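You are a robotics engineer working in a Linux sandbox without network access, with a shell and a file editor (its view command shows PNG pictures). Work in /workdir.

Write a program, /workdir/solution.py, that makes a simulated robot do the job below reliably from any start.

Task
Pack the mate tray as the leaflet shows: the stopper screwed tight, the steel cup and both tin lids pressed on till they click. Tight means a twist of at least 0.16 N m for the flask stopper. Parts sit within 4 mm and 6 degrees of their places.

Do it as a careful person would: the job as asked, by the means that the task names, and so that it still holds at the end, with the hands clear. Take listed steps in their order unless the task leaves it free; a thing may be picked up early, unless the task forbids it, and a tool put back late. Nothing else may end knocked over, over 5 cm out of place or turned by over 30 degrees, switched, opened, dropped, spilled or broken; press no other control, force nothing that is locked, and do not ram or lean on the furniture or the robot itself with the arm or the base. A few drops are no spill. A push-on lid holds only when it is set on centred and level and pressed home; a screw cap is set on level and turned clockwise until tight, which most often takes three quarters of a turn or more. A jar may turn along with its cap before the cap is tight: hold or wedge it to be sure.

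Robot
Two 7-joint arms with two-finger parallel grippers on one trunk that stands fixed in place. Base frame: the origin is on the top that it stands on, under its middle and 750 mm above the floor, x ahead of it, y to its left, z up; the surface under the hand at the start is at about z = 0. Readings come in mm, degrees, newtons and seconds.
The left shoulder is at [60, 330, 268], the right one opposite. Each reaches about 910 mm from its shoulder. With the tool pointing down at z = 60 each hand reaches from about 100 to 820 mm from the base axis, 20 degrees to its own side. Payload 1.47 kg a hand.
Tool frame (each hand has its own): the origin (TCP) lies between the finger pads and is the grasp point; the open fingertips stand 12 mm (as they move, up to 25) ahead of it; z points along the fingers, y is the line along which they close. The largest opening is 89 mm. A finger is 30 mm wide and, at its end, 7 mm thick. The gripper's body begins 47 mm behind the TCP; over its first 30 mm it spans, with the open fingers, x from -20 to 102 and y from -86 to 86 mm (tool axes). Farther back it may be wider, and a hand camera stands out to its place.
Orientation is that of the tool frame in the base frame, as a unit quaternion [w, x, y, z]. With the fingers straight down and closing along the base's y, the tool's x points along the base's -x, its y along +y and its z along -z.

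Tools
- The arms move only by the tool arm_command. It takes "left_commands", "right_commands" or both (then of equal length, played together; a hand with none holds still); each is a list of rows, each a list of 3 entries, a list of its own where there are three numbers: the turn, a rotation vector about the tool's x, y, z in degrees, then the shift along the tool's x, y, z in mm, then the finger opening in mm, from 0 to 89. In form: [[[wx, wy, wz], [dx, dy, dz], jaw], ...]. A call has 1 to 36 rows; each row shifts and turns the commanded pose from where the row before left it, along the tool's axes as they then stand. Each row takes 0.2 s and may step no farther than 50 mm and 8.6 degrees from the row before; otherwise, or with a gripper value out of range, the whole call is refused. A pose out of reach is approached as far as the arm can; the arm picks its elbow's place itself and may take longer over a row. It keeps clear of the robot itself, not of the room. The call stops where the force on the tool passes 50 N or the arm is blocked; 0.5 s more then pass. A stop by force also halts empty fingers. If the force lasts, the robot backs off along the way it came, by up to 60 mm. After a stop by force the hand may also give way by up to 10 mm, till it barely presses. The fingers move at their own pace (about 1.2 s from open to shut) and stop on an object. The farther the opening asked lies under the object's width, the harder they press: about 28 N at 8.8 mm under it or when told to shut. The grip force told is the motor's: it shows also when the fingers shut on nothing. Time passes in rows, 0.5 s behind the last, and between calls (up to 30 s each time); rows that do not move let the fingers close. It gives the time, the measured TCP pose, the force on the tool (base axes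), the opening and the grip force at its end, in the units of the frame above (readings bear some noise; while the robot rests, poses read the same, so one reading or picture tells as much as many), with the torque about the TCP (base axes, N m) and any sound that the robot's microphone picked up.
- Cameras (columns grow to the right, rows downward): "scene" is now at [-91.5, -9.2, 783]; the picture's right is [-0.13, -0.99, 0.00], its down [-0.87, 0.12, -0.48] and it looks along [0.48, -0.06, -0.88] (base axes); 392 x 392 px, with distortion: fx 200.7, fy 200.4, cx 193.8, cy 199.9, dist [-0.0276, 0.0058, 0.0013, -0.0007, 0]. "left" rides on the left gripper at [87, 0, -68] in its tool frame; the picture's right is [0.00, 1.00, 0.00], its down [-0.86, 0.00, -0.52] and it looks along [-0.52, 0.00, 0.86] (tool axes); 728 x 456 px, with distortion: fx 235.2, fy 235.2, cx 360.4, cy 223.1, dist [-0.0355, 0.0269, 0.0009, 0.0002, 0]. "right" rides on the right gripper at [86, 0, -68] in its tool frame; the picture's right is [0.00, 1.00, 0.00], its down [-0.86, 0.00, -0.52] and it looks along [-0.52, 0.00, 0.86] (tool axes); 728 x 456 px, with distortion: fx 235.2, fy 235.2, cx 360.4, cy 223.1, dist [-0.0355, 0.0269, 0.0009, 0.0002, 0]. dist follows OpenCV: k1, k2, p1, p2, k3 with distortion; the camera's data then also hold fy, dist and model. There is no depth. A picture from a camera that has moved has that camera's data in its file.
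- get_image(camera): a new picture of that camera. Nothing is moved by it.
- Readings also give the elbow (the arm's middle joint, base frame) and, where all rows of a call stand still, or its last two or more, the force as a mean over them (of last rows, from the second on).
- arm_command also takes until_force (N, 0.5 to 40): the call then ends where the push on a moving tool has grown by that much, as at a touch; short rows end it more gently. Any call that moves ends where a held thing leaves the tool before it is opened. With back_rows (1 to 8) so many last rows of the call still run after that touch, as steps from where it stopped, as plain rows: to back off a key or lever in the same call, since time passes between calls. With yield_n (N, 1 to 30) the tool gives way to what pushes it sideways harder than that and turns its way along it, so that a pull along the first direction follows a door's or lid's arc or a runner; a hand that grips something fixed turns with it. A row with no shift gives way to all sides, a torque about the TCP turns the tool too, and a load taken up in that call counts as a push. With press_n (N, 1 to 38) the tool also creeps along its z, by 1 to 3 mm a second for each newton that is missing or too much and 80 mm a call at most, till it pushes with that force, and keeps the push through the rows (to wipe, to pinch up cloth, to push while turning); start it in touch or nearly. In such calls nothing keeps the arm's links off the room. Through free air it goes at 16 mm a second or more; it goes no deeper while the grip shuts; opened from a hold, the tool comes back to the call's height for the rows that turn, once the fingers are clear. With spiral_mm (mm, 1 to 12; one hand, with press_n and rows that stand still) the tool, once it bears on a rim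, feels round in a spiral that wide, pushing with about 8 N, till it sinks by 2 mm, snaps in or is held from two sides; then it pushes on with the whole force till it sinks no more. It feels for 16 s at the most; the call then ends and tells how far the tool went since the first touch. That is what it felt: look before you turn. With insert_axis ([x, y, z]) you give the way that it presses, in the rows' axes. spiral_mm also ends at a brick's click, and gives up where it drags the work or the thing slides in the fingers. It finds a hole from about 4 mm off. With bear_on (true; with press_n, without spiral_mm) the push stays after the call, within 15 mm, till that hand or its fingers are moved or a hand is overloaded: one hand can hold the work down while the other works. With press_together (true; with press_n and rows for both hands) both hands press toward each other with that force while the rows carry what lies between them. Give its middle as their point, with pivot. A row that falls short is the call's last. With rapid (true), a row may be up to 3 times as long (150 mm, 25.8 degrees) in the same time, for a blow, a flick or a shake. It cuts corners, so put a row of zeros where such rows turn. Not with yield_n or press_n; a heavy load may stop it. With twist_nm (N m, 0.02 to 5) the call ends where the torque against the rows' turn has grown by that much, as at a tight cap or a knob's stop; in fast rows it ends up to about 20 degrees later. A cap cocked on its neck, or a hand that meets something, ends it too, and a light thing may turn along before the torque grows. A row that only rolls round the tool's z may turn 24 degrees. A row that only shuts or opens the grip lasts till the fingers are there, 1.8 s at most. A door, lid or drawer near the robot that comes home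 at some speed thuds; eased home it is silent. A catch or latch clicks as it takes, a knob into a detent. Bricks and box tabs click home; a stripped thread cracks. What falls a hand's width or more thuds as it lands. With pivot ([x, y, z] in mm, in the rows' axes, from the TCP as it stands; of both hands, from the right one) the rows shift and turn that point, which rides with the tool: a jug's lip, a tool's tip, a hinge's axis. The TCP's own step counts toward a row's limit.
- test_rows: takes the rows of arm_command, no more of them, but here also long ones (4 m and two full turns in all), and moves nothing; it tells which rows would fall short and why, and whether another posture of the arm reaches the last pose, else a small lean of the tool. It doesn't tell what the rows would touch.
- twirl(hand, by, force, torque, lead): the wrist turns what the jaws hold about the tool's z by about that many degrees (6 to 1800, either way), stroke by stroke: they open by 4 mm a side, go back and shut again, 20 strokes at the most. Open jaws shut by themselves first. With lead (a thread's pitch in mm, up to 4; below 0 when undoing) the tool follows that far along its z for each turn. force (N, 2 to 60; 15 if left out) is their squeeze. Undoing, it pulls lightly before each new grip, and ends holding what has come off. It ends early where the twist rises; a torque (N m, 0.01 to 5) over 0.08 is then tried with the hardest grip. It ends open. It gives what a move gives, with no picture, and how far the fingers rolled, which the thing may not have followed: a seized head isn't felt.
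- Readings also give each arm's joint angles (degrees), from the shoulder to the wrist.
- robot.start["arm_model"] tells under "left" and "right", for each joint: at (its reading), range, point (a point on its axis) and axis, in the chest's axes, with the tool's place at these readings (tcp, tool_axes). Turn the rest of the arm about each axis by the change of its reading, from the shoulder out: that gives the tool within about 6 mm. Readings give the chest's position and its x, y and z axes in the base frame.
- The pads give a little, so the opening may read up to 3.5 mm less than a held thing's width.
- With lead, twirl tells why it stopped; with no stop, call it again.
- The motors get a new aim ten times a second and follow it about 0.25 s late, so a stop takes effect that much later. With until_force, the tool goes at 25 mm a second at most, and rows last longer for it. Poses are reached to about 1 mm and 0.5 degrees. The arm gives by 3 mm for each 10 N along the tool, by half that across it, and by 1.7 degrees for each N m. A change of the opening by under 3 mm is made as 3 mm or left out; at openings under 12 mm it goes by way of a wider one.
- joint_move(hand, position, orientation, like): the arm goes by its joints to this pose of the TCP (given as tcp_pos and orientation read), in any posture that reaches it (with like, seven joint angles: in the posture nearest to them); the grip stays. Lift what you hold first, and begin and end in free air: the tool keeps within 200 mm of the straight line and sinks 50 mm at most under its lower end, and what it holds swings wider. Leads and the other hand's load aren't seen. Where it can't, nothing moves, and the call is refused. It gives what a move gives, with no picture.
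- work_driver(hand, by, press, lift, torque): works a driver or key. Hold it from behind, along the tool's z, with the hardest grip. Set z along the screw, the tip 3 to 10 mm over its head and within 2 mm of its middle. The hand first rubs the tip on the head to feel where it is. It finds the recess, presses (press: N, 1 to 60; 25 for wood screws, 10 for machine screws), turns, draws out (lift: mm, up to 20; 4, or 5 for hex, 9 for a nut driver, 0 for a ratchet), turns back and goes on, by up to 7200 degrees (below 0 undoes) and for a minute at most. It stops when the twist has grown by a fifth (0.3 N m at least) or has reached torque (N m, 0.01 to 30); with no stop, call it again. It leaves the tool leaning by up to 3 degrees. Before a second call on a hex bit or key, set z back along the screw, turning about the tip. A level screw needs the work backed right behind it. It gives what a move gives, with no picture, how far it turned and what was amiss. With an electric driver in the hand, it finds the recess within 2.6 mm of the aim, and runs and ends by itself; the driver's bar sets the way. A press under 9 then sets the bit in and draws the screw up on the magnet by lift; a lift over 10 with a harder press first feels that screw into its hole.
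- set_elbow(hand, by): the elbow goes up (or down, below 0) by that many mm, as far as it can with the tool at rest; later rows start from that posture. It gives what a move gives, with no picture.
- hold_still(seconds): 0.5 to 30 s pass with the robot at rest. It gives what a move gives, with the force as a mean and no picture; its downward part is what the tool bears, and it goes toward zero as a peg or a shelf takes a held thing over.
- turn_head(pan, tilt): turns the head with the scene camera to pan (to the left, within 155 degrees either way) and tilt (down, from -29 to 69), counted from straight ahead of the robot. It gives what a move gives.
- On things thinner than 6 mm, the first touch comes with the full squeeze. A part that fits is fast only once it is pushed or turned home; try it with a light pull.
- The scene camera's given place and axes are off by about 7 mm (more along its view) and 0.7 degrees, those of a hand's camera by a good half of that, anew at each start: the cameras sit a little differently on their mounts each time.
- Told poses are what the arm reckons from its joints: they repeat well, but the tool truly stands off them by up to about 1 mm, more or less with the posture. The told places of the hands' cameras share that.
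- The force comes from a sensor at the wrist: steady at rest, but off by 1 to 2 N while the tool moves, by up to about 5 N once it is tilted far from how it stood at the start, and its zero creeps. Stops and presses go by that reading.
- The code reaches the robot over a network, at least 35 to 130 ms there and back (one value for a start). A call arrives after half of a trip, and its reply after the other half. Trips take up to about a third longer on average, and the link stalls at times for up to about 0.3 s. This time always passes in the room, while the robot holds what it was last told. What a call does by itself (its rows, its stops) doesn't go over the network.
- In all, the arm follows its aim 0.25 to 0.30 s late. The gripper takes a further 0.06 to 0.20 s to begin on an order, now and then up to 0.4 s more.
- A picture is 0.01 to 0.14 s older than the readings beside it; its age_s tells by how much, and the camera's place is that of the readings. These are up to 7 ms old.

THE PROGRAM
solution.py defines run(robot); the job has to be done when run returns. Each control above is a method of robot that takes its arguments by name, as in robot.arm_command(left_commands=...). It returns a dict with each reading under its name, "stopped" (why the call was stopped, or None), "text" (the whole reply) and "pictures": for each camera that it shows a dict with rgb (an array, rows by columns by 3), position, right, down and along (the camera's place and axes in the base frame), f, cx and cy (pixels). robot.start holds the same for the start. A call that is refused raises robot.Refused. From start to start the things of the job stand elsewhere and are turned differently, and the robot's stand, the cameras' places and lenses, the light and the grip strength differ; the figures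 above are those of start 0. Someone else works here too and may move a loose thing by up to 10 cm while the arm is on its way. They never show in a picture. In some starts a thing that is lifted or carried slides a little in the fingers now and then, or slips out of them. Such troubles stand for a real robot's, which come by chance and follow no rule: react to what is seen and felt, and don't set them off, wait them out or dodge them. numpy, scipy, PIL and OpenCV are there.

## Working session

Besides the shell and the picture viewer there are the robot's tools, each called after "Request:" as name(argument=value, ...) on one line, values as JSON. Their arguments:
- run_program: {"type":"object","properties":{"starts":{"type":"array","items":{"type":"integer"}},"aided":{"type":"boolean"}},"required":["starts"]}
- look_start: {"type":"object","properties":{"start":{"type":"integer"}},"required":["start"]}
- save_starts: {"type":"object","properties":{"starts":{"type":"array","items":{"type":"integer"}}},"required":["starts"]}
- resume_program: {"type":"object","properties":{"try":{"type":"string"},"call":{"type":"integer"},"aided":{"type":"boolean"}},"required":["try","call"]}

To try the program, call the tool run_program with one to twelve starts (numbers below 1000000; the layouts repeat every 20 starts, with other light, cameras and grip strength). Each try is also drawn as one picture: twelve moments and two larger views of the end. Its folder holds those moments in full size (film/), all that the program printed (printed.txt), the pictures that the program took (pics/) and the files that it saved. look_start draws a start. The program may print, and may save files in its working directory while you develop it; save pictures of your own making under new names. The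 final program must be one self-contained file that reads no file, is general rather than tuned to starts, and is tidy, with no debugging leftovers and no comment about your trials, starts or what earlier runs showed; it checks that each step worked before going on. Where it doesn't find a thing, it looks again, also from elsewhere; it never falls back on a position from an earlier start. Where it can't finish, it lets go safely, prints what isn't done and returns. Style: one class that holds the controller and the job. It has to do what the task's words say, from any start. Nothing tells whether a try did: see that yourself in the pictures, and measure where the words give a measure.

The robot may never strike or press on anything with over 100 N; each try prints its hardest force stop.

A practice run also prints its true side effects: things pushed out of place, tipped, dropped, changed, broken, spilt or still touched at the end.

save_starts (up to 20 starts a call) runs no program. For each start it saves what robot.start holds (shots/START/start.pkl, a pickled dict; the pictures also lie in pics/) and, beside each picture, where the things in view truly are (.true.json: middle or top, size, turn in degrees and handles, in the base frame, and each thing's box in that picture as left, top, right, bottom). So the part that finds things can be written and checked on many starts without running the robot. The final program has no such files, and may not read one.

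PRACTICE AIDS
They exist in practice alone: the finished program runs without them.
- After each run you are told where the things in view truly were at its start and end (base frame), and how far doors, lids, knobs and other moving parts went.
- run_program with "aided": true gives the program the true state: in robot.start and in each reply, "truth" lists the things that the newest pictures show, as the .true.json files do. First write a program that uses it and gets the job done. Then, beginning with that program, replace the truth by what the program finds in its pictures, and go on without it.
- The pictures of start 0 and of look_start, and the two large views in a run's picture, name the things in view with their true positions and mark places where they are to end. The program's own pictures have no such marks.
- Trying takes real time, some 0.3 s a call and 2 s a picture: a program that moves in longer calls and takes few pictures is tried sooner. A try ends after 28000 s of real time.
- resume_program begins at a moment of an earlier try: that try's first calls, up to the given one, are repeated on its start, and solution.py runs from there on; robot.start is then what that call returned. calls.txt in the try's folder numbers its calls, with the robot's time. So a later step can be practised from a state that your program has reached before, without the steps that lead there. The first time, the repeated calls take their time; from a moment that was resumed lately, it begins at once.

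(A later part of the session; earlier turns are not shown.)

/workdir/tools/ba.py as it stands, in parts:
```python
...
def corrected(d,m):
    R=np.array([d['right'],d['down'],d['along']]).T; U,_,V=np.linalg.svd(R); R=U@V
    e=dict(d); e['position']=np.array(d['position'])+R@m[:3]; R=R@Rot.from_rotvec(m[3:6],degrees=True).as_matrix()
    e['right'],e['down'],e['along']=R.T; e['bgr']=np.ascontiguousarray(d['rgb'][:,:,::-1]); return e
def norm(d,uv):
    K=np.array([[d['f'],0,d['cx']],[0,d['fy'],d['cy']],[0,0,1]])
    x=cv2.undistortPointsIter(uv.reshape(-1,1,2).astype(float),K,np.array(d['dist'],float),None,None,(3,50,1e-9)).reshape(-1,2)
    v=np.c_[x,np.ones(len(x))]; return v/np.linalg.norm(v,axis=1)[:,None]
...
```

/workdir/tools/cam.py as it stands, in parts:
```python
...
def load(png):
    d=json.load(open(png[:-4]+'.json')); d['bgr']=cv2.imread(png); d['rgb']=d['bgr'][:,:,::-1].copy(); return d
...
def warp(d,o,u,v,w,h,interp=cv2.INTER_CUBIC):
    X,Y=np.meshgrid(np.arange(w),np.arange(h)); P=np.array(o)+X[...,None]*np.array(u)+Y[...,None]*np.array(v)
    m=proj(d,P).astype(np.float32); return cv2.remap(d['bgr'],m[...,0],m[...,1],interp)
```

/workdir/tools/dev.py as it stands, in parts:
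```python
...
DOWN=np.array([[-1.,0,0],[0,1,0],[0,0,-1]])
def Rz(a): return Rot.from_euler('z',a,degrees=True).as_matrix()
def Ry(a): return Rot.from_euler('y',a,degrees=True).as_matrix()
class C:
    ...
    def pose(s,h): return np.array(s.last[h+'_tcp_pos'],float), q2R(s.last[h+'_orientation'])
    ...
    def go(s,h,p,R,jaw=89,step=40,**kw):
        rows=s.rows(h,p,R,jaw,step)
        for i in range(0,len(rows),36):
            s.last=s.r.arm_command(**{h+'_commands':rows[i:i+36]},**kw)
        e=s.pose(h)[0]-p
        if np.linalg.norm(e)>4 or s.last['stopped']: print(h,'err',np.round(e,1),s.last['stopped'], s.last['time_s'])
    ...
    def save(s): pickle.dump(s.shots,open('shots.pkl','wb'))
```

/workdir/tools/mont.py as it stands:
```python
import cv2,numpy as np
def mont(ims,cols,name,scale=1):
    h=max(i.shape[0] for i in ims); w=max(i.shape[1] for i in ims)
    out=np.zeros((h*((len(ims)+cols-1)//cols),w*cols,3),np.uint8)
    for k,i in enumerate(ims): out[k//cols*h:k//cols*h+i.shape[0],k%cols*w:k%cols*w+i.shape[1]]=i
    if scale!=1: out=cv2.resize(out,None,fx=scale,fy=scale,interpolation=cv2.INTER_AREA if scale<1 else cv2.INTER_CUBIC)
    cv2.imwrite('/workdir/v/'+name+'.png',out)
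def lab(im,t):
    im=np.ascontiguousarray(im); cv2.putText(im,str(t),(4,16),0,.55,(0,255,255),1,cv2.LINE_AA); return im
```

```bash
cd /workdir; cat runs/005_start9/printed.txt | cut -c1-230
```

```text
R (14, -445, 30) -20 right: row 3, 4 (row 3: the arm would meet the robot's body; short by 139.0 mm and 24.0 degrees; no clear posture reaches the last pose from here; it does with the tool turned by [30.0, 2.0, 0.0] degrees about
R (14, -445, 30) -90 right: row 1, 2, 3, 4 (row 1: the arm would meet the robot's body; short by 21.0 mm and 21.0 degrees; no clear posture reaches the last pose from here)
R (14, -445, 30) -180 right: row 1, 2, 3, 4 (row 1: the arm would meet the robot's body; short by 47.0 mm and 73.0 degrees; another posture of the arm reaches the last pose)
R (14, -445, 30) -270 right: row 1, 2, 3, 4 (row 1: the arm would meet the robot's body; short by 57.0 mm and 120.0 degrees; no clear posture reaches the last pose from here)
R (54, -648, 30) -20 every row is in reach
R (54, -648, 30) -90 right: row 3, 4 (row 3: joint 1, 7 at its end; short by 166.0 mm and 47.0 degrees; another posture of the arm reaches the last pose)
R (54, -648, 30) -180 right: row 1, 2, 3, 4 (row 1: the arm would meet the robot's body; short by 76.0 mm and 50.0 degrees; another posture of the arm reaches the last pose)
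R (54, -648, 30) -270 right: row 1, 2, 3 (row 1: the arm would meet the robot's body; short by 110.0 mm and 103.0 degrees; another posture of the arm reaches the last pose)
R (156, -276, 80) -20 right: row 2, 3 (row 2: the arm would meet the robot's body; short by 72.0 mm and 13.0 degrees; no clear posture reaches the last pose from here)
R (156, -276, 80) -90 right: row 2, 3 (row 2: the arm would meet the robot's body; short by 112.0 mm and 6.0 degrees; no clear posture reaches the last pose from here)
R (156, -276, 80) -180 right: row 1, 2, 3 (row 1: the arm would meet the robot's body; short by 9.0 mm and 8.0 degrees; no clear posture reaches the last pose from here; it does with the tool turned by [-14.0, 4.0, 0.0] degrees ab
R (156, -276, 80) -270 right: row 1, 2, 3 (row 1: the arm would meet the robot's body; short by 34.0 mm and 54.0 degrees; no clear posture reaches the last pose from here)
R (149, -395, 30) -20 right: row 3, 4 (row 3: the arm would meet the robot's body; short by 37.0 mm and 1.0 degrees; no clear posture reaches the last pose from here)
R (149, -395, 30) -90 right: row 3, 4 (row 3: the arm would meet the robot's body; short by 86.0 mm and 20.0 degrees; no clear posture reaches the last pose from here)
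R (149, -395, 30) -180 right: row 1, 2, 3, 4 (row 1: the arm would meet the robot's body; short by 25.0 mm and 34.0 degrees; no clear posture reaches the last pose from here; it does with the tool turned by [9.0, 12.0, 0.0] degree
R (149, -395, 30) -270 right: row 1, 2, 3, 4 (row 1: the arm would meet the robot's body; short by 40.0 mm and 83.0 degrees; no clear posture reaches the last pose from here)
R (159, -245, 30) -20 right: row 2, 3 (row 2: the arm would meet the robot's body; short by 63.0 mm and 14.0 degrees; no clear posture reaches the last pose from here; it does with the tool turned by [-28.0, -11.0, 0.0] degrees ab
R (159, -245, 30) -90 right: row 2, 3 (row 2: the arm would meet the robot's body; short by 99.0 mm and 1.0 degrees; no clear posture reaches the last pose from here)
R (159, -245, 30) -180 right: row 1, 2, 3 (row 1: the arm would meet the robot's body; short by 8.0 mm and 5.0 degrees; another posture of the arm reaches the last pose)
R (159, -245, 30) -270 right: row 1, 2, 3 (row 1: the arm would meet the robot's body; short by 38.0 mm and 50.0 degrees; no clear posture reaches the last pose from here)
R (146, -214, 30) -20 right: row 2, 3 (row 2: the arm would meet the robot's body; short by 89.0 mm and 21.0 degrees; no clear posture reaches the last pose from here; it does with the tool turned by [-25.0, -16.0, 0.0] degrees ab
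R (146, -214, 30) -90 right: row 2, 3 (row 2: the arm would meet the robot's body; short by 114.0 mm and 3.0 degrees; no clear posture reaches the last pose from here; it does with the tool turned by [-12.0, 9.0, 0.0] degrees abou
R (146, -214, 30) -180 right: row 1, 2, 3 (row 1: the arm would meet the robot's body; short by 6.0 mm and 3.0 degrees; another posture of the arm reaches the last pose)
R (146, -214, 30) -270 right: row 1, 2, 3 (row 1: the arm would meet the robot's body; short by 43.0 mm and 45.0 degrees; no clear posture reaches the last pose from here; it does with the tool turned by [-15.0, -2.0, 0.0] degrees
R (78, -107, 30) -20 right: row 2, 3 (row 2: the arm would meet the robot's body; short by 212.0 mm and 46.0 degrees; another posture of the arm reaches the last pose)
R (78, -107, 30) -90 right: row 2, 3 (row 2: the arm would meet the robot's body; short by 175.0 mm and 14.0 degrees; another posture of the arm reaches the last pose)
R (78, -107, 30) -180 right: row 1, 2, 3 (row 1: the arm would meet the robot's body; short by 9.0 mm and 2.0 degrees; another posture of the arm reaches the last pose)
R (78, -107, 30) -270 right: row 1, 2, 3 (row 1: the arm would meet the robot's body; short by 65.0 mm and 36.0 degrees; another posture of the arm reaches the last pose)
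R (107, -7, 30) -20 right: row 2, 3 (row 2: the arm would meet the robot's body; short by 204.0 mm and 43.0 degrees; no clear posture reaches the last pose from here; it does with the tool turned by [-9.0, 29.0, 0.0] degrees about
R (107, -7, 30) -90 right: row 2, 3 (row 2: the arm would meet the robot's body; short by 199.0 mm and 14.0 degrees; no clear posture reaches the last pose from here; it does with the tool turned by [-9.0, 12.0, 0.0] degrees about
R (107, -7, 30) -180 right: row 1, 2, 3 (row 1: the arm would meet the robot's body; short by 51.0 mm and 8.0 degrees; no clear posture reaches the last pose from here; it does with the tool turned by [4.0, 30.0, 0.0] degrees abou
R (107, -7, 30) -270 right: row 1, 2, 3 (row 1: the arm would meet the robot's body; short by 101.0 mm and 42.0 degrees; another posture of the arm reaches the last pose)
R (81, 85, 30) -20 right: row 2, 3 (row 2: the arm would meet the robot's body; short by 282.0 mm and 52.0 degrees; another posture of the arm reaches the last pose)
R (81, 85, 30) -90 right: row 2, 3 (row 2: the arm would meet the robot's body; short by 287.0 mm and 20.0 degrees; another posture of the arm reaches the last pose)
R (81, 85, 30) -180 right: row 1, 2, 3 (row 1: the arm would meet the robot's body; short by 83.0 mm and 10.0 degrees; another posture of the arm reaches the last pose)
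R (81, 85, 30) -270 right: row 1, 2, 3 (row 1: the arm would meet the robot's body; short by 133.0 mm and 42.0 degrees; another posture of the arm reaches the last pose)
15.388309955596924
L (14, -445, 30) 20 left: row 1, 2, 3 (row 1: the arm would meet the other arm; short by 56.0 mm and 10.0 degrees; no clear posture reaches the last pose from here)
L (14, -445, 30) 90 left: row 1, 2, 3 (row 1: the arm would meet the other arm; short by 31.0 mm and 2.0 degrees; no clear posture reaches the last pose from here)
L (14, -445, 30) 180 left: row 1, 2, 3 (row 1: the arm would meet the other arm; short by 76.0 mm and 5.0 degrees; no clear posture reaches the last pose from here)
L (14, -445, 30) 270 left: row 1, 2, 3 (row 1: the arm would meet the other arm; short by 82.0 mm and 16.0 degrees; no clear posture reaches the last pose from here)
L (156, -276, 80) 20 left: row 2, 3 (row 2: the arm would meet the other arm; short by 257.0 mm and 49.0 degrees; no clear posture reaches the last pose from here)
L (156, -276, 80) 90 left: row 2, 3 (row 2: the arm would meet the other arm; short by 232.0 mm and 15.0 degrees; no clear posture reaches the last pose from here)
L (156, -276, 80) 180 left: row 2, 3 (row 2: the arm would meet the other arm; short by 278.0 mm and 26.0 degrees; no clear posture reaches the last pose from here)
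L (156, -276, 80) 270 left: row 2, 3 (row 2: the arm would meet the other arm; short by 243.0 mm and 62.0 degrees; no clear posture reaches the last pose from here; it does with the tool turned by [-30.0, -5.0, 0.0] degrees about 
L (149, -395, 30) 20 left: row 1, 2, 3 (row 1: the arm would meet the other arm; short by 32.0 mm and 6.0 degrees; no clear posture reaches the last pose from here)
L (149, -395, 30) 90 left: row 1, 2, 3 (row 1: the arm would meet the other arm; short by 4.0 mm and 0.0 degrees; no clear posture reaches the last pose from here)
L (149, -395, 30) 180 left: row 1, 2, 3 (row 1: the arm would meet the other arm; short by 53.0 mm and 5.0 degrees; no clear posture reaches the last pose from here)
L (149, -395, 30) 270 left: row 1, 2, 3 (row 1: the arm would meet the other arm; short by 53.0 mm and 13.0 degrees; no clear posture reaches the last pose from here)
L (159, -245, 30) 20 left: row 2, 3 (row 2: the arm would meet the other arm; short by 222.0 mm and 44.0 degrees; no clear posture reaches the last pose from here)
L (159, -245, 30) 90 left: row 2, 3 (row 2: the arm would meet the other arm; short by 206.0 mm and 14.0 degrees; no clear posture reaches the last pose from here; it does with the tool turned by [-30.0, -5.0, 0.0] degrees about t
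L (159, -245, 30) 180 left: row 2, 3 (row 2: the arm would meet the other arm; short by 246.0 mm and 26.0 degrees; no clear posture reaches the last pose from here; it does with the tool turned by [-30.0, -5.0, 0.0] degrees about 
L (159, -245, 30) 270 left: row 2, 3 (row 2: the arm would meet the other arm; short by 196.0 mm and 53.0 degrees; no clear posture reaches the last pose from here; it does with the tool turned by [-17.0, -24.0, 0.0] degrees about
L (165, -412, 80) 20 left: row 1, 2, 3 (row 1: the arm would meet the other arm; short by 39.0 mm and 7.0 degrees; no clear posture reaches the last pose from here)
L (165, -412, 80) 90 left: row 1, 2, 3 (row 1: the arm would meet the other arm; short by 13.0 mm and 1.0 degrees; no clear posture reaches the last pose from here)
L (165, -412, 80) 180 left: row 1, 2, 3 (row 1: the arm would meet the other arm; short by 61.0 mm and 5.0 degrees; no clear posture reaches the last pose from here)
L (165, -412, 80) 270 left: row 1, 2, 3 (row 1: the arm would meet the other arm; short by 63.0 mm and 15.0 degrees; no clear posture reaches the last pose from here)
L (75, -115, 50) 20 every row is in reach
L (75, -115, 50) 90 every row is in reach
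L (75, -115, 50) 180 left: row 3 (row 3: the arm would meet the other arm; short by 200.0 mm and 0.0 degrees; another posture of the arm reaches the last pose)
L (75, -115, 50) 270 every row is in reach
L (107, -7, 30) 20 every row is in reach
L (107, -7, 30) 90 left: row 3 (row 3: the arm would meet the robot's body; short by 56.0 mm and 0.0 degrees; no clear posture reaches the last pose from here; it does with the tool turned by [-12.0, 9.0, 0.0] degrees about the ba
L (107, -7, 30) 180 left: row 3 (row 3: the arm would meet the robot's body; short by 26.0 mm and 0.0 degrees; no clear posture reaches the last pose from here; it does with the tool turned by [-4.0, 30.0, 0.0] degrees about the b
L (107, -7, 30) 270 every row is in reach
30.73866295814514
time_s: 15.7
left_tcp_pos: [351.2, 201.5, 298.9]
left_orientation: [0.001, -0.385, 0.923, 0.0]
left_ft_force: [0.1, 0.0, -0.3]
left_ft_torque: [-0.01, 0.01, 0.0]
left_opening: 88.7
left_gripper_force: 0.0
left_joint angles: [11.3, -32.3, 9.8, 134.3, 5.3, 77.5, -116.3]
left_elbow: [-52.0, 342.9, 542.9]
right_tcp_pos: [300.0, -599.2, 299.3]
right_orientation: [0.001, 0.708, 0.706, 0.001]
right_ft_force: [0.1, 0.0, 0.1]
right_ft_torque: [0.0, 0.02, 0.0]
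right_opening: 88.7
right_gripper_force: 0.0
right_joint angles: [-140.0, -66.0, 53.4, 122.8, 49.2, 103.7, 174.2]
right_elbow: [282.2, -197.9, 415.9]
left joints allow a turn about the tool's z of: [140.0, -360.0]
chest position: [0.0, 0.0, 268.0]
chest axes: [[1.0, 0.0, 0.0], [0.0, 1.0, 0.0], [0.0, 0.0, 1.0]]
head pan, tilt: [-36.0, 62.3]
```

```bash
cd /workdir; cat > tools/dev2.py <<'E'
from dev import *
class K(C):
    def __init__(s,robot):
        super().__init__(robot); s.model=robot.start['arm_model']; s.chest=np.array(robot.start['chest position'])
        s.T={t['name']:t for t in robot.start.get('truth',[])}
    def fk(s,h,q):
        m=s.model[h]; R=np.eye(3); t=s.chest.copy(); P=[];A=[]
        for i in range(7):
            p=np.array(m['point'][i]); a=np.array(m['axis'][i]); a=a/np.linalg.norm(a)
            P.append(R@p+t); A.append(R@a)
            r=Rot.from_rotvec(a*(q[i]-m['at'][i]),degrees=True).as_matrix()
            t=t+R@(p-r@p); R=R@r
        return R@np.array(m['tcp'])+t, R@np.array(m['tool_axes']).T, np.array(P),np.array(A)
    def ik(s,h,p,R):
        sg=1 if h=='right' else -1
        d=np.degrees(np.arctan2(p[1]+330*sg,p[0]-60)); yaw=np.degrees(np.arctan2(-R[0,1],R[1,1]))
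        q=np.array([sg*d,0,0,110,0,70,-165+sg*(d-yaw)],float); k=[0,1,3,4,5,6]
        for it in range(60):
            x,Rx,P,A=s.fk(h,q); e=np.r_[p-x,200*Rot.from_matrix(R@Rx.T).as_rotvec()]
            if np.linalg.norm(e)<0.05: break
            J=np.vstack([np.cross(A,x-P).T,200*A.T])[:,k]
            dq=np.degrees(np.linalg.solve(J.T@J+20*np.eye(6),J.T@e)); q[k]+=dq*min(1,20/abs(dq).max())
        q[6]=(q[6]+180)%360-180
        return q,np.linalg.norm(e)
    def jm(s,h,p,R):
        p=np.array(p,float); q,e=s.ik(h,p,R); x=Rot.from_matrix(R).as_quat(); t0=s.last['time_s']
        try: s.last=s.r.joint_move(hand=h,position=list(p),orientation=[x[3],x[0],x[1],x[2]],like=list(q))
        except s.r.Refused as ex: print('REFUSED',h,p,np.round(q),ex); return False
        print('jm',h,p,'e%.1f'%e,np.round(q),np.round(s.last[h+'_joint angles']-q),np.round(s.pose(h)[0]-p,1),'dt %.1f'%(s.last['time_s']-t0),s.last['stopped']); return True
    def jaw(s,h,w):
        s.last=s.r.arm_command(**{h+'_commands':[[[0,0,0],[0,0,0],w]]}); print('jaw',w,s.last[h+'_opening'],s.last[h+'_gripper_force'])
    def now(s,n):
        for t in s.last.get('truth',[]): s.T[t['name']]=t
        return np.array(s.T[n]['centre'],float),s.T[n]['yaw']
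    def snap(s,h,tag=''):
        d=super().snap(h,tag)
        for t in d['truth'] or []: s.T[t['name']]=t
        o='left' if h=='right' else 'right'; d['other']=s.pose(o); d['other_opening']=s.last[o+'_opening']; return d
E
cat > solution.py <<'E'
import sys,time; sys.path.insert(0,'/workdir/tools')
from dev2 import *
def run(robot):
    c=K(robot); t0=time.time()
    c.jm('left',[350,400,350],Rz(45)@DOWN)
    t,_=c.now('mate tray')
    for h,yaws in (('right',(-20,-90,-160,-250)),('left',(0,70,140,220))):
        for i,yaw in enumerate(yaws):
            R=Rz(yaw)@DOWN
            if c.jm(h,np.r_[t[:2],0]+R@[20+30*(i%2),0,0]+[0,0,190+70*(i%2)],R): c.snap(h,'tray')
        if h=='right': c.jm('right',[400,-400,350],Rz(-45)@DOWN)
    # left camera looks level along -y at the right hand
    RL=Rz(-90)@Ry(-59)@DOWN
    c.jm('left',[380,100,420],Rz(-80)@Ry(-30)@DOWN)
    cam=np.array([380,0,330.]); c.jm('left',cam-RL@[86.5,0,-68],RL)
    for yaw in (-90,-180):
        c.jm('right',[380,-190,290],Rz(yaw)@DOWN)
        for w in (89,57,16,0) if yaw==-90 else (89,16):
            c.jaw('right',w); c.snap('left','jaw%d'%w)
    c.jm('left',[350,400,400],Rz(45)@DOWN)
    c.jm('right',[350,-330,300],Rz(-90)@DOWN)
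    for n,z,w in [('steel straw',140,30),('straw brush',120,30),('sugar tin lid',38,40),('flask stopper',34,60),('steel cup',32,80),('blue divider',62,20),('small gourd',76,80),('small sugar tin',80,80)]:
        c.jaw('right',w); p,yaw=c.now(n); yaw=yaw+90*0 if 'divider' in n else -30
        if 'divider' in n: yaw=(yaw+90)%180-90+0
        R=Rz(yaw)@DOWN
        if n=='small gourd': R=Rz(30)@DOWN
        c.jm('right',[p[0],p[1],280],R); c.snap('right',n); p,_=c.now(n)
        c.go('right',[p[0],p[1],200],R,w); c.go('right',[p[0],p[1],z],R,w,until_force=10); print(n,c.last['right_joint angles'])
        c.jaw('right',0); c.snap('right','held '+n); c.go('right',[p[0],p[1],330],R,0)
        print(n,c.last['right_ft_force'],c.last['right_opening'])
        c.jm('right',[380,-190,350],Rz(-90 if 'divider' not in n else 0)@DOWN)
        c.jm('left',cam-RL@[86.5,0,-68]+[0,0,-40],RL)
        c.snap('left','show '+n)
        if 'straw' in n: c.jm('right',[380,-190,350],Rz(-180)@DOWN); c.snap('left','show '+n)
        c.jm('left',[350,550,400],Rz(75)@DOWN)
        c.jm('right',[p[0],p[1],330],R); c.go('right',[p[0],p[1],z+50],R,0); c.go('right',[p[0],p[1],z-2],R,0,until_force=5)
        print('set',c.pose('right')[0]-[p[0],p[1],z])
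        c.jaw('right',w); c.go('right',[p[0],p[1],280],R,w)
    c.save(); print('real',time.time()-t0, c.last['time_s'])
E
```

```text
(no output)
```

Request:
run_program(starts=[0], aided=true)

```text
start 0: the program ran to its end; ended at 389 s after 216 calls; force stops 0; side effects: mate calabash is still touched; picture: runs/006_start0/film.png
truly, at the start (base frame, mm): mate tray middle [220.0, -62.0, 22.0], turned -94.0 degrees; pale divider middle [168.0, 141.0, 29.0], turned -84.0 degrees; blue divider middle [207.0, 145.0, 29.0], turned -84.0 degrees; small gourd middle [236.0, 299.0, 38.0], turned 117.0 degrees; small yerba tin middle [472.0, -152.0, 44.0], turned 26.0 degrees; small sugar tin middle [408.0, -495.0, 44.0], turned -64.0 degrees; small flask middle [417.0, 255.0, 76.0], turned 68.0 degrees; steel straw middle [360.0, -200.0, 86.0], turned -95.0 degrees; straw brush middle [356.0, -253.0, 70.0], turned -95.0 degrees; yerba tin lid middle [467.0, -324.0, 14.0], turned -89.0 degrees; sugar tin lid middle [247.0, -249.0, 14.0], turned -30.0 degrees; flask stopper middle [388.0, 130.0, 14.0], turned 39.0 degrees; steel cup middle [443.0, 5.0, 18.0], turned -22.0 degrees; drilled block middle [358.0, -227.0, 20.0], turned -95.0 degrees; leaflet middle [639.0, -50.0, 133.0], turned -90.0 degrees; divider stand middle [188.0, 143.0, 9.0], turned -84.0 degrees
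truly, at the end (base frame, mm): mate tray middle [220.0, -62.0, 22.0], turned -94.0 degrees; pale divider middle [167.0, 141.0, 29.0], turned -84.0 degrees; blue divider middle [207.0, 146.0, 29.0], turned -84.0 degrees; small gourd middle [407.0, -494.0, 263.0], turned 60.0 degrees; small yerba tin middle [472.0, -152.0, 44.0], turned 26.0 degrees; small sugar tin middle [408.0, -495.0, 44.0], turned -64.0 degrees; small flask middle [417.0, 255.0, 76.0], turned 68.0 degrees; steel straw middle [359.0, -200.0, 86.0], turned -95.0 degrees; straw brush middle [355.0, -253.0, 70.0], turned -95.0 degrees; yerba tin lid middle [467.0, -324.0, 14.0], turned -89.0 degrees; sugar tin lid middle [248.0, -249.0, 14.0], turned -30.0 degrees; flask stopper middle [389.0, 130.0, 14.0], turned 40.0 degrees; steel cup middle [443.0, 5.0, 18.0], turned -21.0 degrees; drilled block middle [358.0, -227.0, 20.0], turned -95.0 degrees
 0.2  2. ] stopped in row 2 (right hand): the force on the tool changed by as much as was asked; the commanded pose now lies on the row's line, as far along as the tool got 310.7
set [-0.1  0.2  0. ]
jaw 20 20.1 0.1
jaw 80 79.4 0.2
REFUSED right [236. 299. 280.] [  74.   42.    0.   49.   -0.   90. -136.] it found no way there; nothing moved
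right err [ -21.5 -115.    59.7] None 318.1
right err [ -21.5 -115.2  184. ] None 318.8
small gourd [56.7, 12.3, 18.4, 97.1, -4.0, 71.2, -48.8]
jaw 0 0.0 15.6
right err [ -21.5 -115.2  -70.1] None 322.5
small gourd [-0.3, 0.2, 0.1] 0.0
jm right [ 380. -190.  350.] e0.0 [ 24. -25.   0. 121.  -0.  84. -66.] [ 0. -0. -0. -0.  0. -0.  0.] [ 0.2 -0.2  0.6] dt 1.7 None
jm left [ 380.         -102.83816993  329.12238242] e0.0 [ 43. -11.   0. 130.  75.  41.  80.] [-3.  0.  2. -0.  0.  1. -0.] [ 0.  -0.6 -0.1] dt 5.1 None
jm left [350. 550. 400.] e0.0 [ -37.  -20.    0.  109.   -0.   91. -142.] [ 2. -0. -2.  0. -0. -0.  1.] [ 0.1 -0.3  0.2] dt 5.2 None
REFUSED right [236. 299. 330.] [  74.   52.    0.   22.   -0.  106. -136.] it found no way there; nothing moved
set [-0.8 -0.4 -2.4]
jaw 80 20.1 0.0
right err [  -0.4   -0.4 -148.9] None 349.1
jaw 80 20.1 0.1
jm right [ 408. -495.  280.] e0.0 [ -25.  -18.    0.  127.   -0.   71. -175.] [ 1. -0. -2.  0. -0. -0.  0.] [-1.  -1.2 -0.6] dt 2.4 None
right err [ 0.2 -0.5 74.8] stopped in row 2 (right hand): the force on the tool changed by as much as was asked; the commanded pose now lies on the row's line, as far along as the tool got 357.9
small sugar tin [-22.5, -10.3, -2.9, 140.9, -0.7, 49.4, -174.8]
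jaw 0 0.0 20.0
small sugar tin [-0.3, 0.1, -0.1] 0.0
jm right [ 380. -190.  350.] e0.0 [ 24. -25.   0. 121.  -0.  84. -66.] [-0. -0.  0.  0.  0. -0. -0.] [ 0.1  0.8 -0.5] dt 2.9 None
jm left [ 380.         -102.83816993  329.12238242] e0.0 [ 43. -11.   0. 130.  75.  41.  80.] [-3. -0.  3.  0.  1.  0. -1.] [-0.2 -0.2 -0.3] dt 5.1 None
jm left [350. 550. 400.] e0.0 [ -37.  -20.    0.  109.   -0.   91. -142.] [ 1.  0. -1. -0. -0.  0.  0.] [0.1 0.2 0.4] dt 5.1 None
jm right [ 408. -495.  330.] e0.0 [ -25.  -18.    0.  119.   -0.   80. -175.] [ 2.  0. -2. -0. -1.  0.  1.] [0.3 0.3 0.2] dt 2.9 None
right err [ 2.6 -2.1  7.1] None 380.9
right err [ 1.7 -1.6 58.6] stopped in row 1 (right hand): the force on the tool changed by as much as was asked; the commanded pose now lies on the row's line, as far along as the tool got 382.0
set [ 1.7 -1.6 56.6]
jaw 80 0.0 0.1
real 370.07458090782166 389.1
```

```bash
cd /workdir; cat runs/006_start0/printed.txt | cut -c1-200 | tr -s ' ' | awk 'NR<30 || !/^jm/'
```

```text
jm left [350. 400. 350.] e0.0 [ -14. -35. 0. 128. -0. 87. -149.] [ 2. -0. -2. 0. -1. -0. 1.] [-0.6 0.3 0.4] dt 2.2 None
jm right [201.20614758 -55.15959713 190. ] e0.0 [ 63. -30. 0. 151. -0. 59. -97.] [-0. -0. 0. 0. 0. -0. 0.] [-0.3 0.1 -0.4] dt 1.8 None
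jm right [220. -12. 260.] e0.0 [ 63. -23. 0. 134. -0. 69. -27.] [-2. -0. 2. 0. 1. -0. -0.] [-0.3 0.2 0.3] dt 2.2 None
jm right [238.79385242 -55.15959713 190. ] e0.0 [ 57. -25. 0. 148. -0. 58. 37.] [-1. 0. 1. -0. 1. 0. -1.] [0.2 0.3 0.3] dt 2.2 None
jm right [ 237.10100717 -108.98463104 260. ] e0.0 [ 51. -39. 0. 145. -0. 74. 121.] [-3. -0. 3. 0. 2. -0. -1.] [0.1 0.2 0. ] dt 2.5 None
jm right [ 400. -400. 350.] e0.0 [ -12. -25. 0. 121. -0. 84. -147.] [ 2. 0. -2. -0. -1. 0. 1.] [ 0.5 -0.2 -0.1] dt 6.0 None
jm left [200. -62. 190.] e0.0 [ 70. -8. 0. 132. -0. 56. -110.] [-3. -0. 3. 0. 0. -0. -0.] [-0.7 -0.4 -0.2] dt 2.5 None
jm left [ 202.89899283 -108.98463104 260. ] e0.0 [ 72. -3. 0. 115. -0. 68. -38.] [-8. 0. 8. -0. 0. 0. -0.] [-0.2 -0.3 0.2] dt 2.2 None
jm left [235.32088886 -74.85575219 190. ] e0.0 [ 67. -3. 0. 127. -0. 56. 27.] [-8. 0. 8. -0. 1. 0. -1.] [0.3 0.4 0. ] dt 2.1 None
jm left [258.30222216 -29.86061952 260. ] e0.0 [ 61. -12. 0. 125. -0. 68. 101.] [-5. -0. 5. 0. 1. -0. -1.] [-0.2 0.3 0.4] dt 2.3 None
jm left [380. 100. 420.] e0.0 [ 22. -30. 0. 121. 26. 73. 117.] [-1. -0. 1. -0. 1. 0. -1.] [-0.4 0.2 0.1] dt 1.6 None
jm left [ 380. -102.83816993 369.12238242] e0.0 [ 42. -13. 0. 127. 69. 43. 88.] [-0. 0. 0. -0. -0. 0. 1.] [-0.5 -0.2 0.5] dt 1.6 None
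jm right [ 380. -190. 290.] e0.0 [ 24. -25. 0. 131. -0. 74. -66.] [-0. 0. 0. -0. -0. 0. 0.] [-0.2 0.4 0.2] dt 2.3 None
jaw 89 88.9 0.1
jaw 57 56.6 0.1
jaw 16 16.3 0.0
jaw 0 0.0 20.3
jm right [ 380. -190. 290.] e0.0 [ 24. -25. 0. 131. -0. 74. 24.] [-1. -0. 1. 0. 0. -0. -0.] [ 0. -0.2 -0.3] dt 2.6 None
jaw 89 88.5 0.0
jaw 16 16.0 0.0
jm left [350. 400. 400.] e0.0 [ -14. -33. 0. 118. -0. 94. -149.] [ 3. 0. -2. -0. -1. 0. 1.] [0.5 0. 0.3] dt 5.5 None
jm right [ 350. -330. 300.] e0.0 [ 0. -38. 0. 138. -0. 80. -90.] [ 1. -0. -1. 0. -1. -0. 1.] [-0.3 0.2 -0.6] dt 2.9 None
jaw 30 30.0 0.1
jm right [ 360. -200. 280.] e0.0 [ 23. -30. 0. 136. -0. 74. -127.] [-1. 0. 1. -0. 1. 0. -1.] [ 0.4 0.5 -0.1] dt 1.6 None
steel straw [23.0, -20.9, 0.5, 153.2, 0.1, 47.8, -126.5]
jaw 0 12.2 28.0
steel straw [-0.3, -0.2, -0.4] 12.2
jm right [ 380. -190. 350.] e0.0 [ 24. -25. 0. 121. -0. 84. -66.] [-0. -0. 0. -0. 0. -0. -0.] [0.1 0.1 0. ] dt 1.9 None
jm left [ 380. -102.83816993 329.12238242] e0.0 [ 43. -11. 0. 130. 75. 41. 80.] [-3. -0. 3. 0. 1. 1. -1.] [-0.5 0.2 -0.3] dt 5.2 None
right err [ 0.1 -0.3 2.6] stopped in row 2 (right hand): the force on the tool changed by as much as was asked; the commanded pose now lies on the row's line, as far along as the tool got 103.7
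set [ 0.1 -0.3 0.6]
jaw 30 29.6 0.0
jaw 30 29.6 0.1
straw brush [16.8, -22.7, -2.6, 158.5, -1.3, 44.3, -134.7]
jaw 0 12.9 27.4
straw brush [-0.1, 0.2, 0.0] 12.9
set [0. 0.4 0.1]
jaw 30 29.6 0.1
jaw 40 39.5 0.0
sugar tin lid [38.6, -32.4, -25.9, 180.9, -26.5, 31.6, -110.6]
jaw 0 16.0 27.9
sugar tin lid [-0.1, 0.1, 0.0] 16.0
right err [0.7 0. 1.9] stopped in row 2 (right hand): the force on the tool changed by as much as was asked; the commanded pose now lies on the row's line, as far along as the tool got 182.4
set [ 0.7 0. -0.1]
jaw 40 39.5 0.0
jaw 60 59.7 0.0
flask stopper [53.7, 32.8, 0.8, 105.6, -0.5, 41.6, -94.9]
jaw 0 38.0 27.2
flask stopper [-0.2, 0.0, -0.9] 38.0
set [0.4 0.2 0.1]
jaw 60 60.4 0.0
jaw 80 80.6 0.1
steel cup [41.3, 24.9, -0.1, 119.5, 0.4, 35.8, -108.8]
jaw 0 54.3 27.4
steel cup [-0.1, 0.1, -0.7] 54.3
right err [-0.2 0.1 1.8] stopped in row 2 (right hand): the force on the tool changed by as much as was asked; the commanded pose now lies on the row's line, as far along as the tool got 267.2
set [-0.2 0.1 -0.2]
jaw 80 80.6 0.0
jaw 20 20.1 0.1
blue divider [63.7, 19.5, 9.2, 121.9, -4.8, 38.9, -19.7]
jaw 0 4.2 25.9
blue divider [-0.1, 0.2, -0.3] 4.2
right err [-0.1 0.2 2. ] stopped in row 2 (right hand): the force on the tool changed by as much as was asked; the commanded pose now lies on the row's line, as far along as the tool got 310.7
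set [-0.1 0.2 0. ]
jaw 20 20.1 0.1
jaw 80 79.4 0.2
REFUSED right [236. 299. 280.] [ 74. 42. 0. 49. -0. 90. -136.] it found no way there; nothing moved
right err [ -21.5 -115. 59.7] None 318.1
right err [ -21.5 -115.2 184. ] None 318.8
small gourd [56.7, 12.3, 18.4, 97.1, -4.0, 71.2, -48.8]
jaw 0 0.0 15.6
right err [ -21.5 -115.2 -70.1] None 322.5
small gourd [-0.3, 0.2, 0.1] 0.0
REFUSED right [236. 299. 330.] [ 74. 52. 0. 22. -0. 106. -136.] it found no way there; nothing moved
set [-0.8 -0.4 -2.4]
jaw 80 20.1 0.0
right err [ -0.4 -0.4 -148.9] None 349.1
jaw 80 20.1 0.1
right err [ 0.2 -0.5 74.8] stopped in row 2 (right hand): the force on the tool changed by as much as was asked; the commanded pose now lies on the row's line, as far along as the tool got 357.9
small sugar tin [-22.5, -10.3, -2.9, 140.9, -0.7, 49.4, -174.8]
jaw 0 0.0 20.0
small sugar tin [-0.3, 0.1, -0.1] 0.0
right err [ 2.6 -2.1 7.1] None 380.9
right err [ 1.7 -1.6 58.6] stopped in row 1 (right hand): the force on the tool changed by as much as was asked; the commanded pose now lies on the row's line, as far along as the tool got 382.0
set [ 1.7 -1.6 56.6]
jaw 80 0.0 0.1
real 370.07458090782166 389.1
```

```bash
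cd /workdir; python3 -c "
import sys,pickle; sys.path.insert(0,'tools')
from mont import *; from ba import *
S=pickle.load(open('runs/006_start0/shots.pkl','rb'))
print([(i,d['hand'][0],d['tag']) for i,d in enumerate(S)])
J=[d for d in S if d['tag'].startswith('jaw')]
mont([lab(d['rgb'][::-1,::-1,::-1][60:,100:630],d['tag']) for d in J],3,'a',1.2)
J=[d for d in S if d['tag'].startswith('show')][:8]
mont([lab(d['rgb'][::-1,::-1,::-1][100:400,250:490],d['tag']) for d in J],4,'b',2)
"
```

```text
[(0, 'r', 'tray'), (1, 'r', 'tray'), (2, 'r', 'tray'), (3, 'r', 'tray'), (4, 'l', 'tray'), (5, 'l', 'tray'), (6, 'l', 'tray'), (7, 'l', 'tray'), (8, 'l', 'jaw89'), (9, 'l', 'jaw57'), (10, 'l', 'jaw16'), (11, 'l', 'jaw0'), (12, 'l', 'jaw89'), (13, 'l', 'jaw16'), (14, 'r', 'steel straw'), (15, 'r', 'held steel straw'), (16, 'l', 'show steel straw'), (17, 'l', 'show steel straw'), (18, 'r', 'straw brush'), (19, 'r', 'held straw brush'), (20, 'l', 'show straw brush'), (21, 'l', 'show straw brush'), (22, 'r', 'sugar tin lid'), (23, 'r', 'held sugar tin lid'), (24, 'l', 'show sugar tin lid'), (25, 'r', 'flask stopper'), (26, 'r', 'held flask stopper'), (27, 'l', 'show flask stopper'), (28, 'r', 'steel cup'), (29, 'r', 'held steel cup'), (30, 'l', 'show steel cup'), (31, 'r', 'blue divider'), (32, 'r', 'held blue divider'), (33, 'l', 'show blue divider'), (34, 'r', 'small gourd'), (35, 'r', 'held small gourd'), (36, 'l', 'show small gourd'), (37, 'r', 'small sugar tin'), (38, 'r', 'held small sugar tin'), (39, 'l', 'show small sugar tin')]
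```

View /workdir/v/a.png

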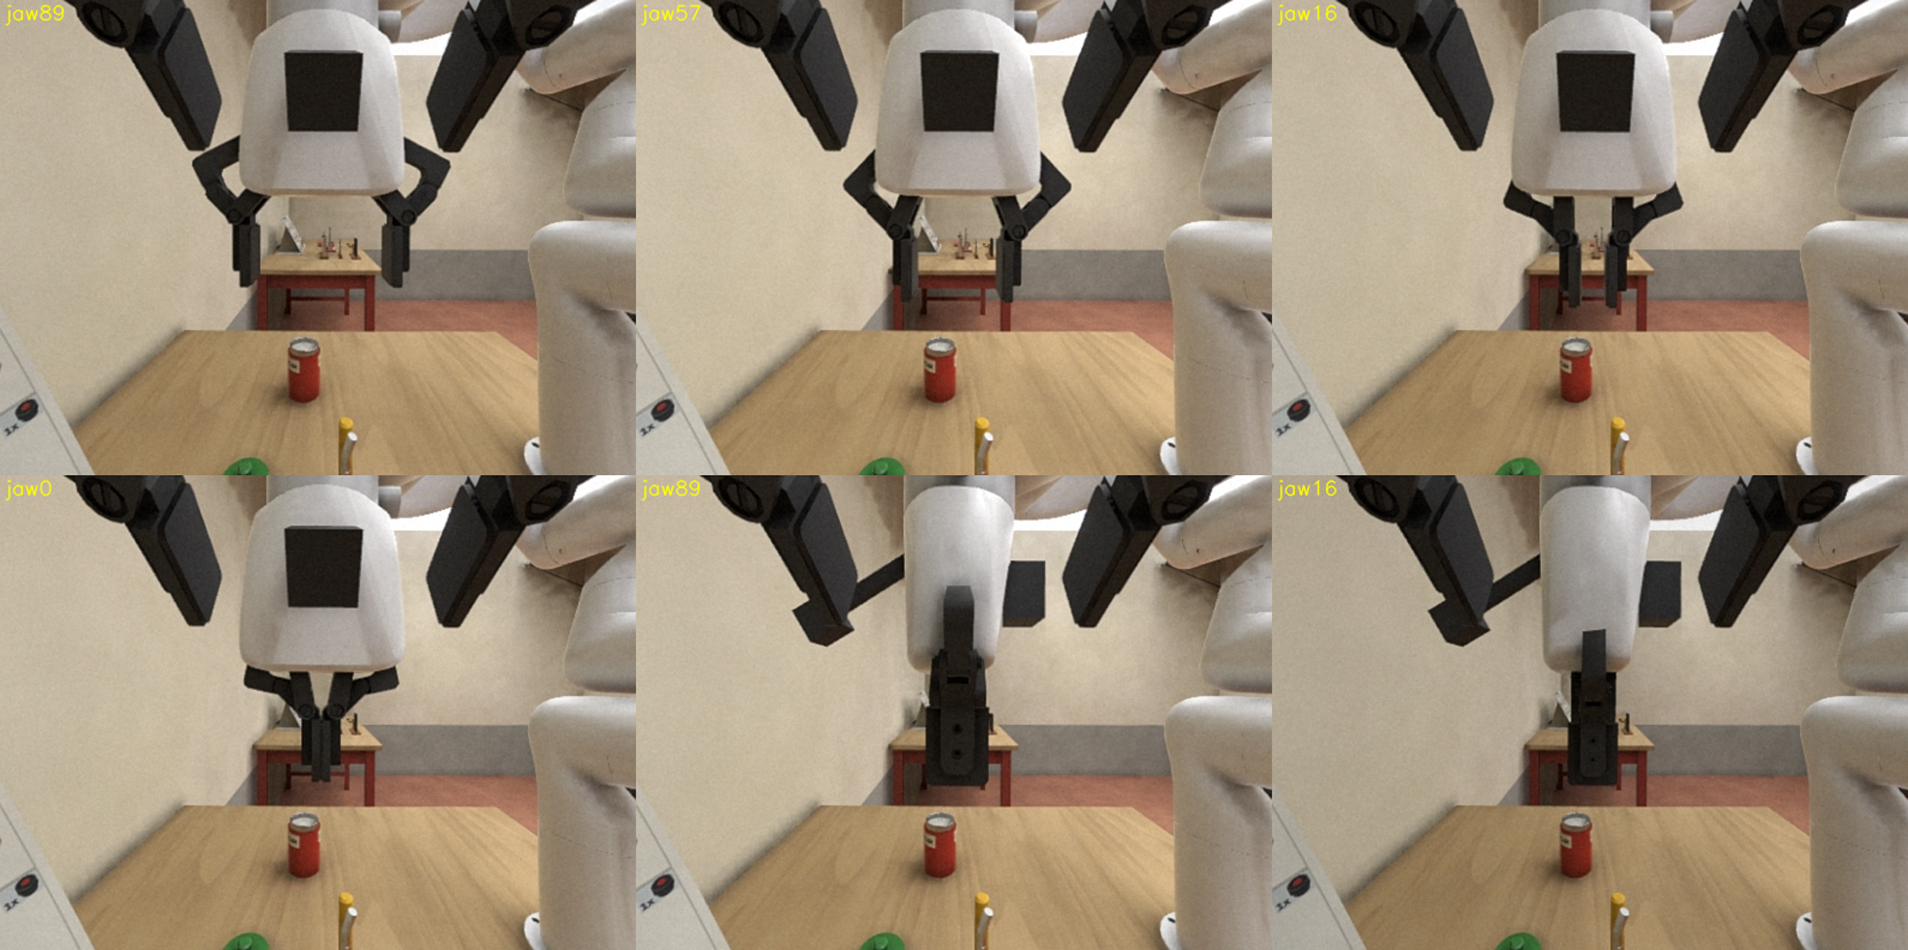

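View /workdir/v/b.png

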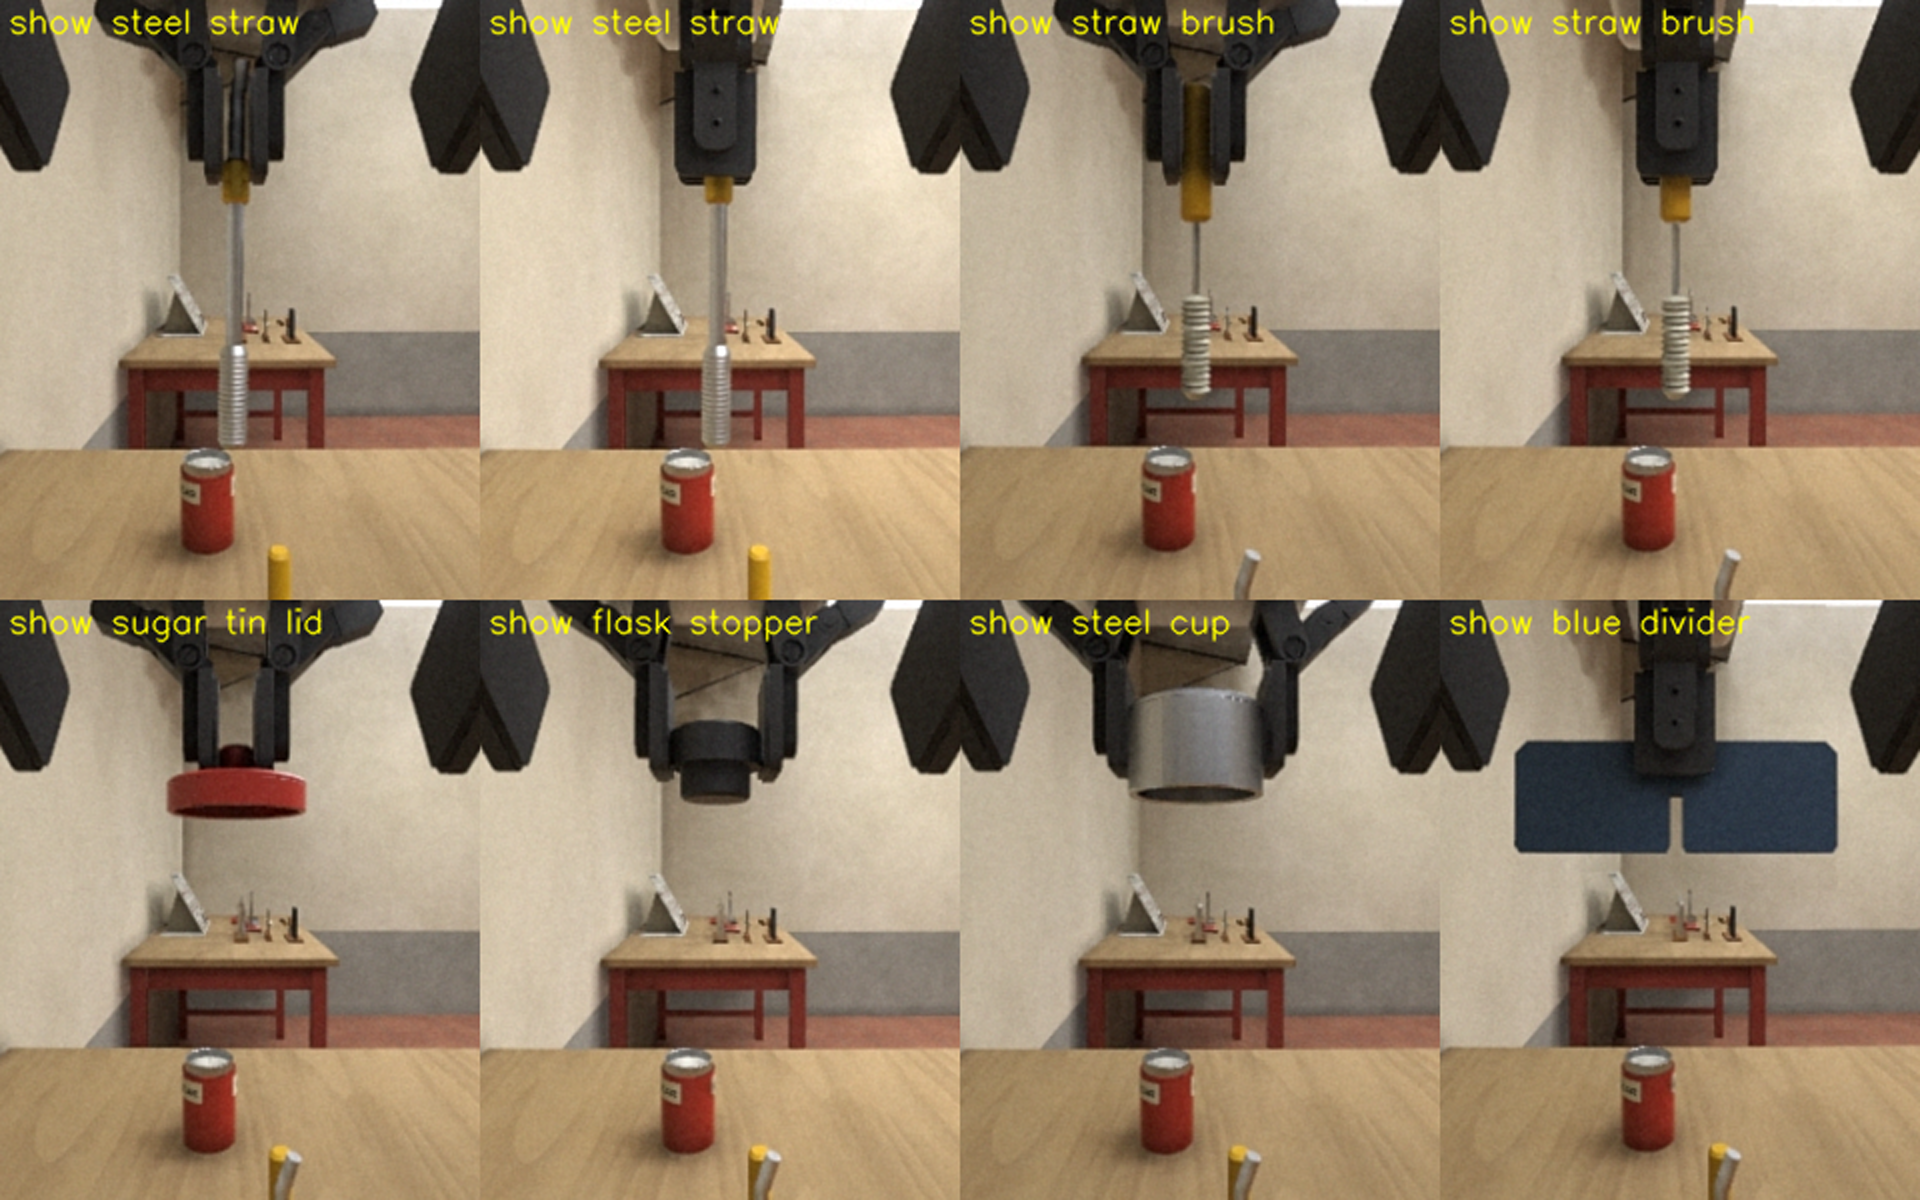

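```bash
cd /workdir; cat > tools/meas.py <<'E'
import sys,pickle; sys.path.insert(0,'/workdir/tools')
from mont import *; from ba import *
def grid(d,o,u,v,ur,vr,s,step=10):
    w=int((ur[1]-ur[0])/s); h=int((vr[1]-vr[0])/s)
    im=warp(d,np.array(o)+np.array(u)*ur[0]+np.array(v)*vr[0],np.array(u)*s,np.array(v)*s,w,h)
    im=(255*(im/255.)**0.65).astype(np.uint8); ov=im.copy()
    for x in range(ur[0],ur[1]+1,step):
        cv2.line(ov,(int((x-ur[0])/s),0),(int((x-ur[0])/s),h),(0,255,255)); 
        if x%(2*step)==0: cv2.putText(im,str(x),(int((x-ur[0])/s)+1,h-4),0,.4,(255,0,0),1,cv2.LINE_AA)
    for x in range(vr[0],vr[1]+1,step):
        cv2.line(ov,(0,int((x-vr[0])/s)),(w,int((x-vr[0])/s)),(0,255,255))
        if x%(2*step)==0: cv2.putText(im,str(x),(0,int((x-vr[0])/s)-1),0,.4,(255,0,0),1,cv2.LINE_AA)
    return cv2.addWeighted(im,.75,ov,.25,0)
E
python3 -c "
import sys; sys.path.insert(0,'tools')
from meas import *
S=[corrected(d,np.zeros(6)) for d in pickle.load(open('runs/006_start0/shots.pkl','rb'))]
ims=[]
for i in (8,9,11,12):
    p,R=S[i]['other']; ims.append(grid(S[i],p,R[:,1] if i<12 else R[:,0],R[:,2],(-110,110),(-200,40),0.45))
mont(ims,4,'a')
ims=[]
for i in (16,20):
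    p,R=S[i]['other']; ims.append(grid(S[i],p,R[:,1],R[:,2],(-30,30),(-30,150),0.2))
I=[]
for i in (24,27,30):
    p,R=S[i]['other']; I.append(grid(S[i],p,R[:,1],R[:,2],(-40,40),(-10,50),0.2))
ims.append(np.vstack(I))
p,R=S[33]['other']; a=grid(S[33],p,R[:,0],R[:,2],(-80,80),(0,70),0.2)
a=np.vstack([a,np.zeros((900-a.shape[0],a.shape[1],3),np.uint8)])
cv2.imwrite('v/b.png',np.hstack([i[:899] for i in ims+[a]]))
"
```

```text
(no output)
```

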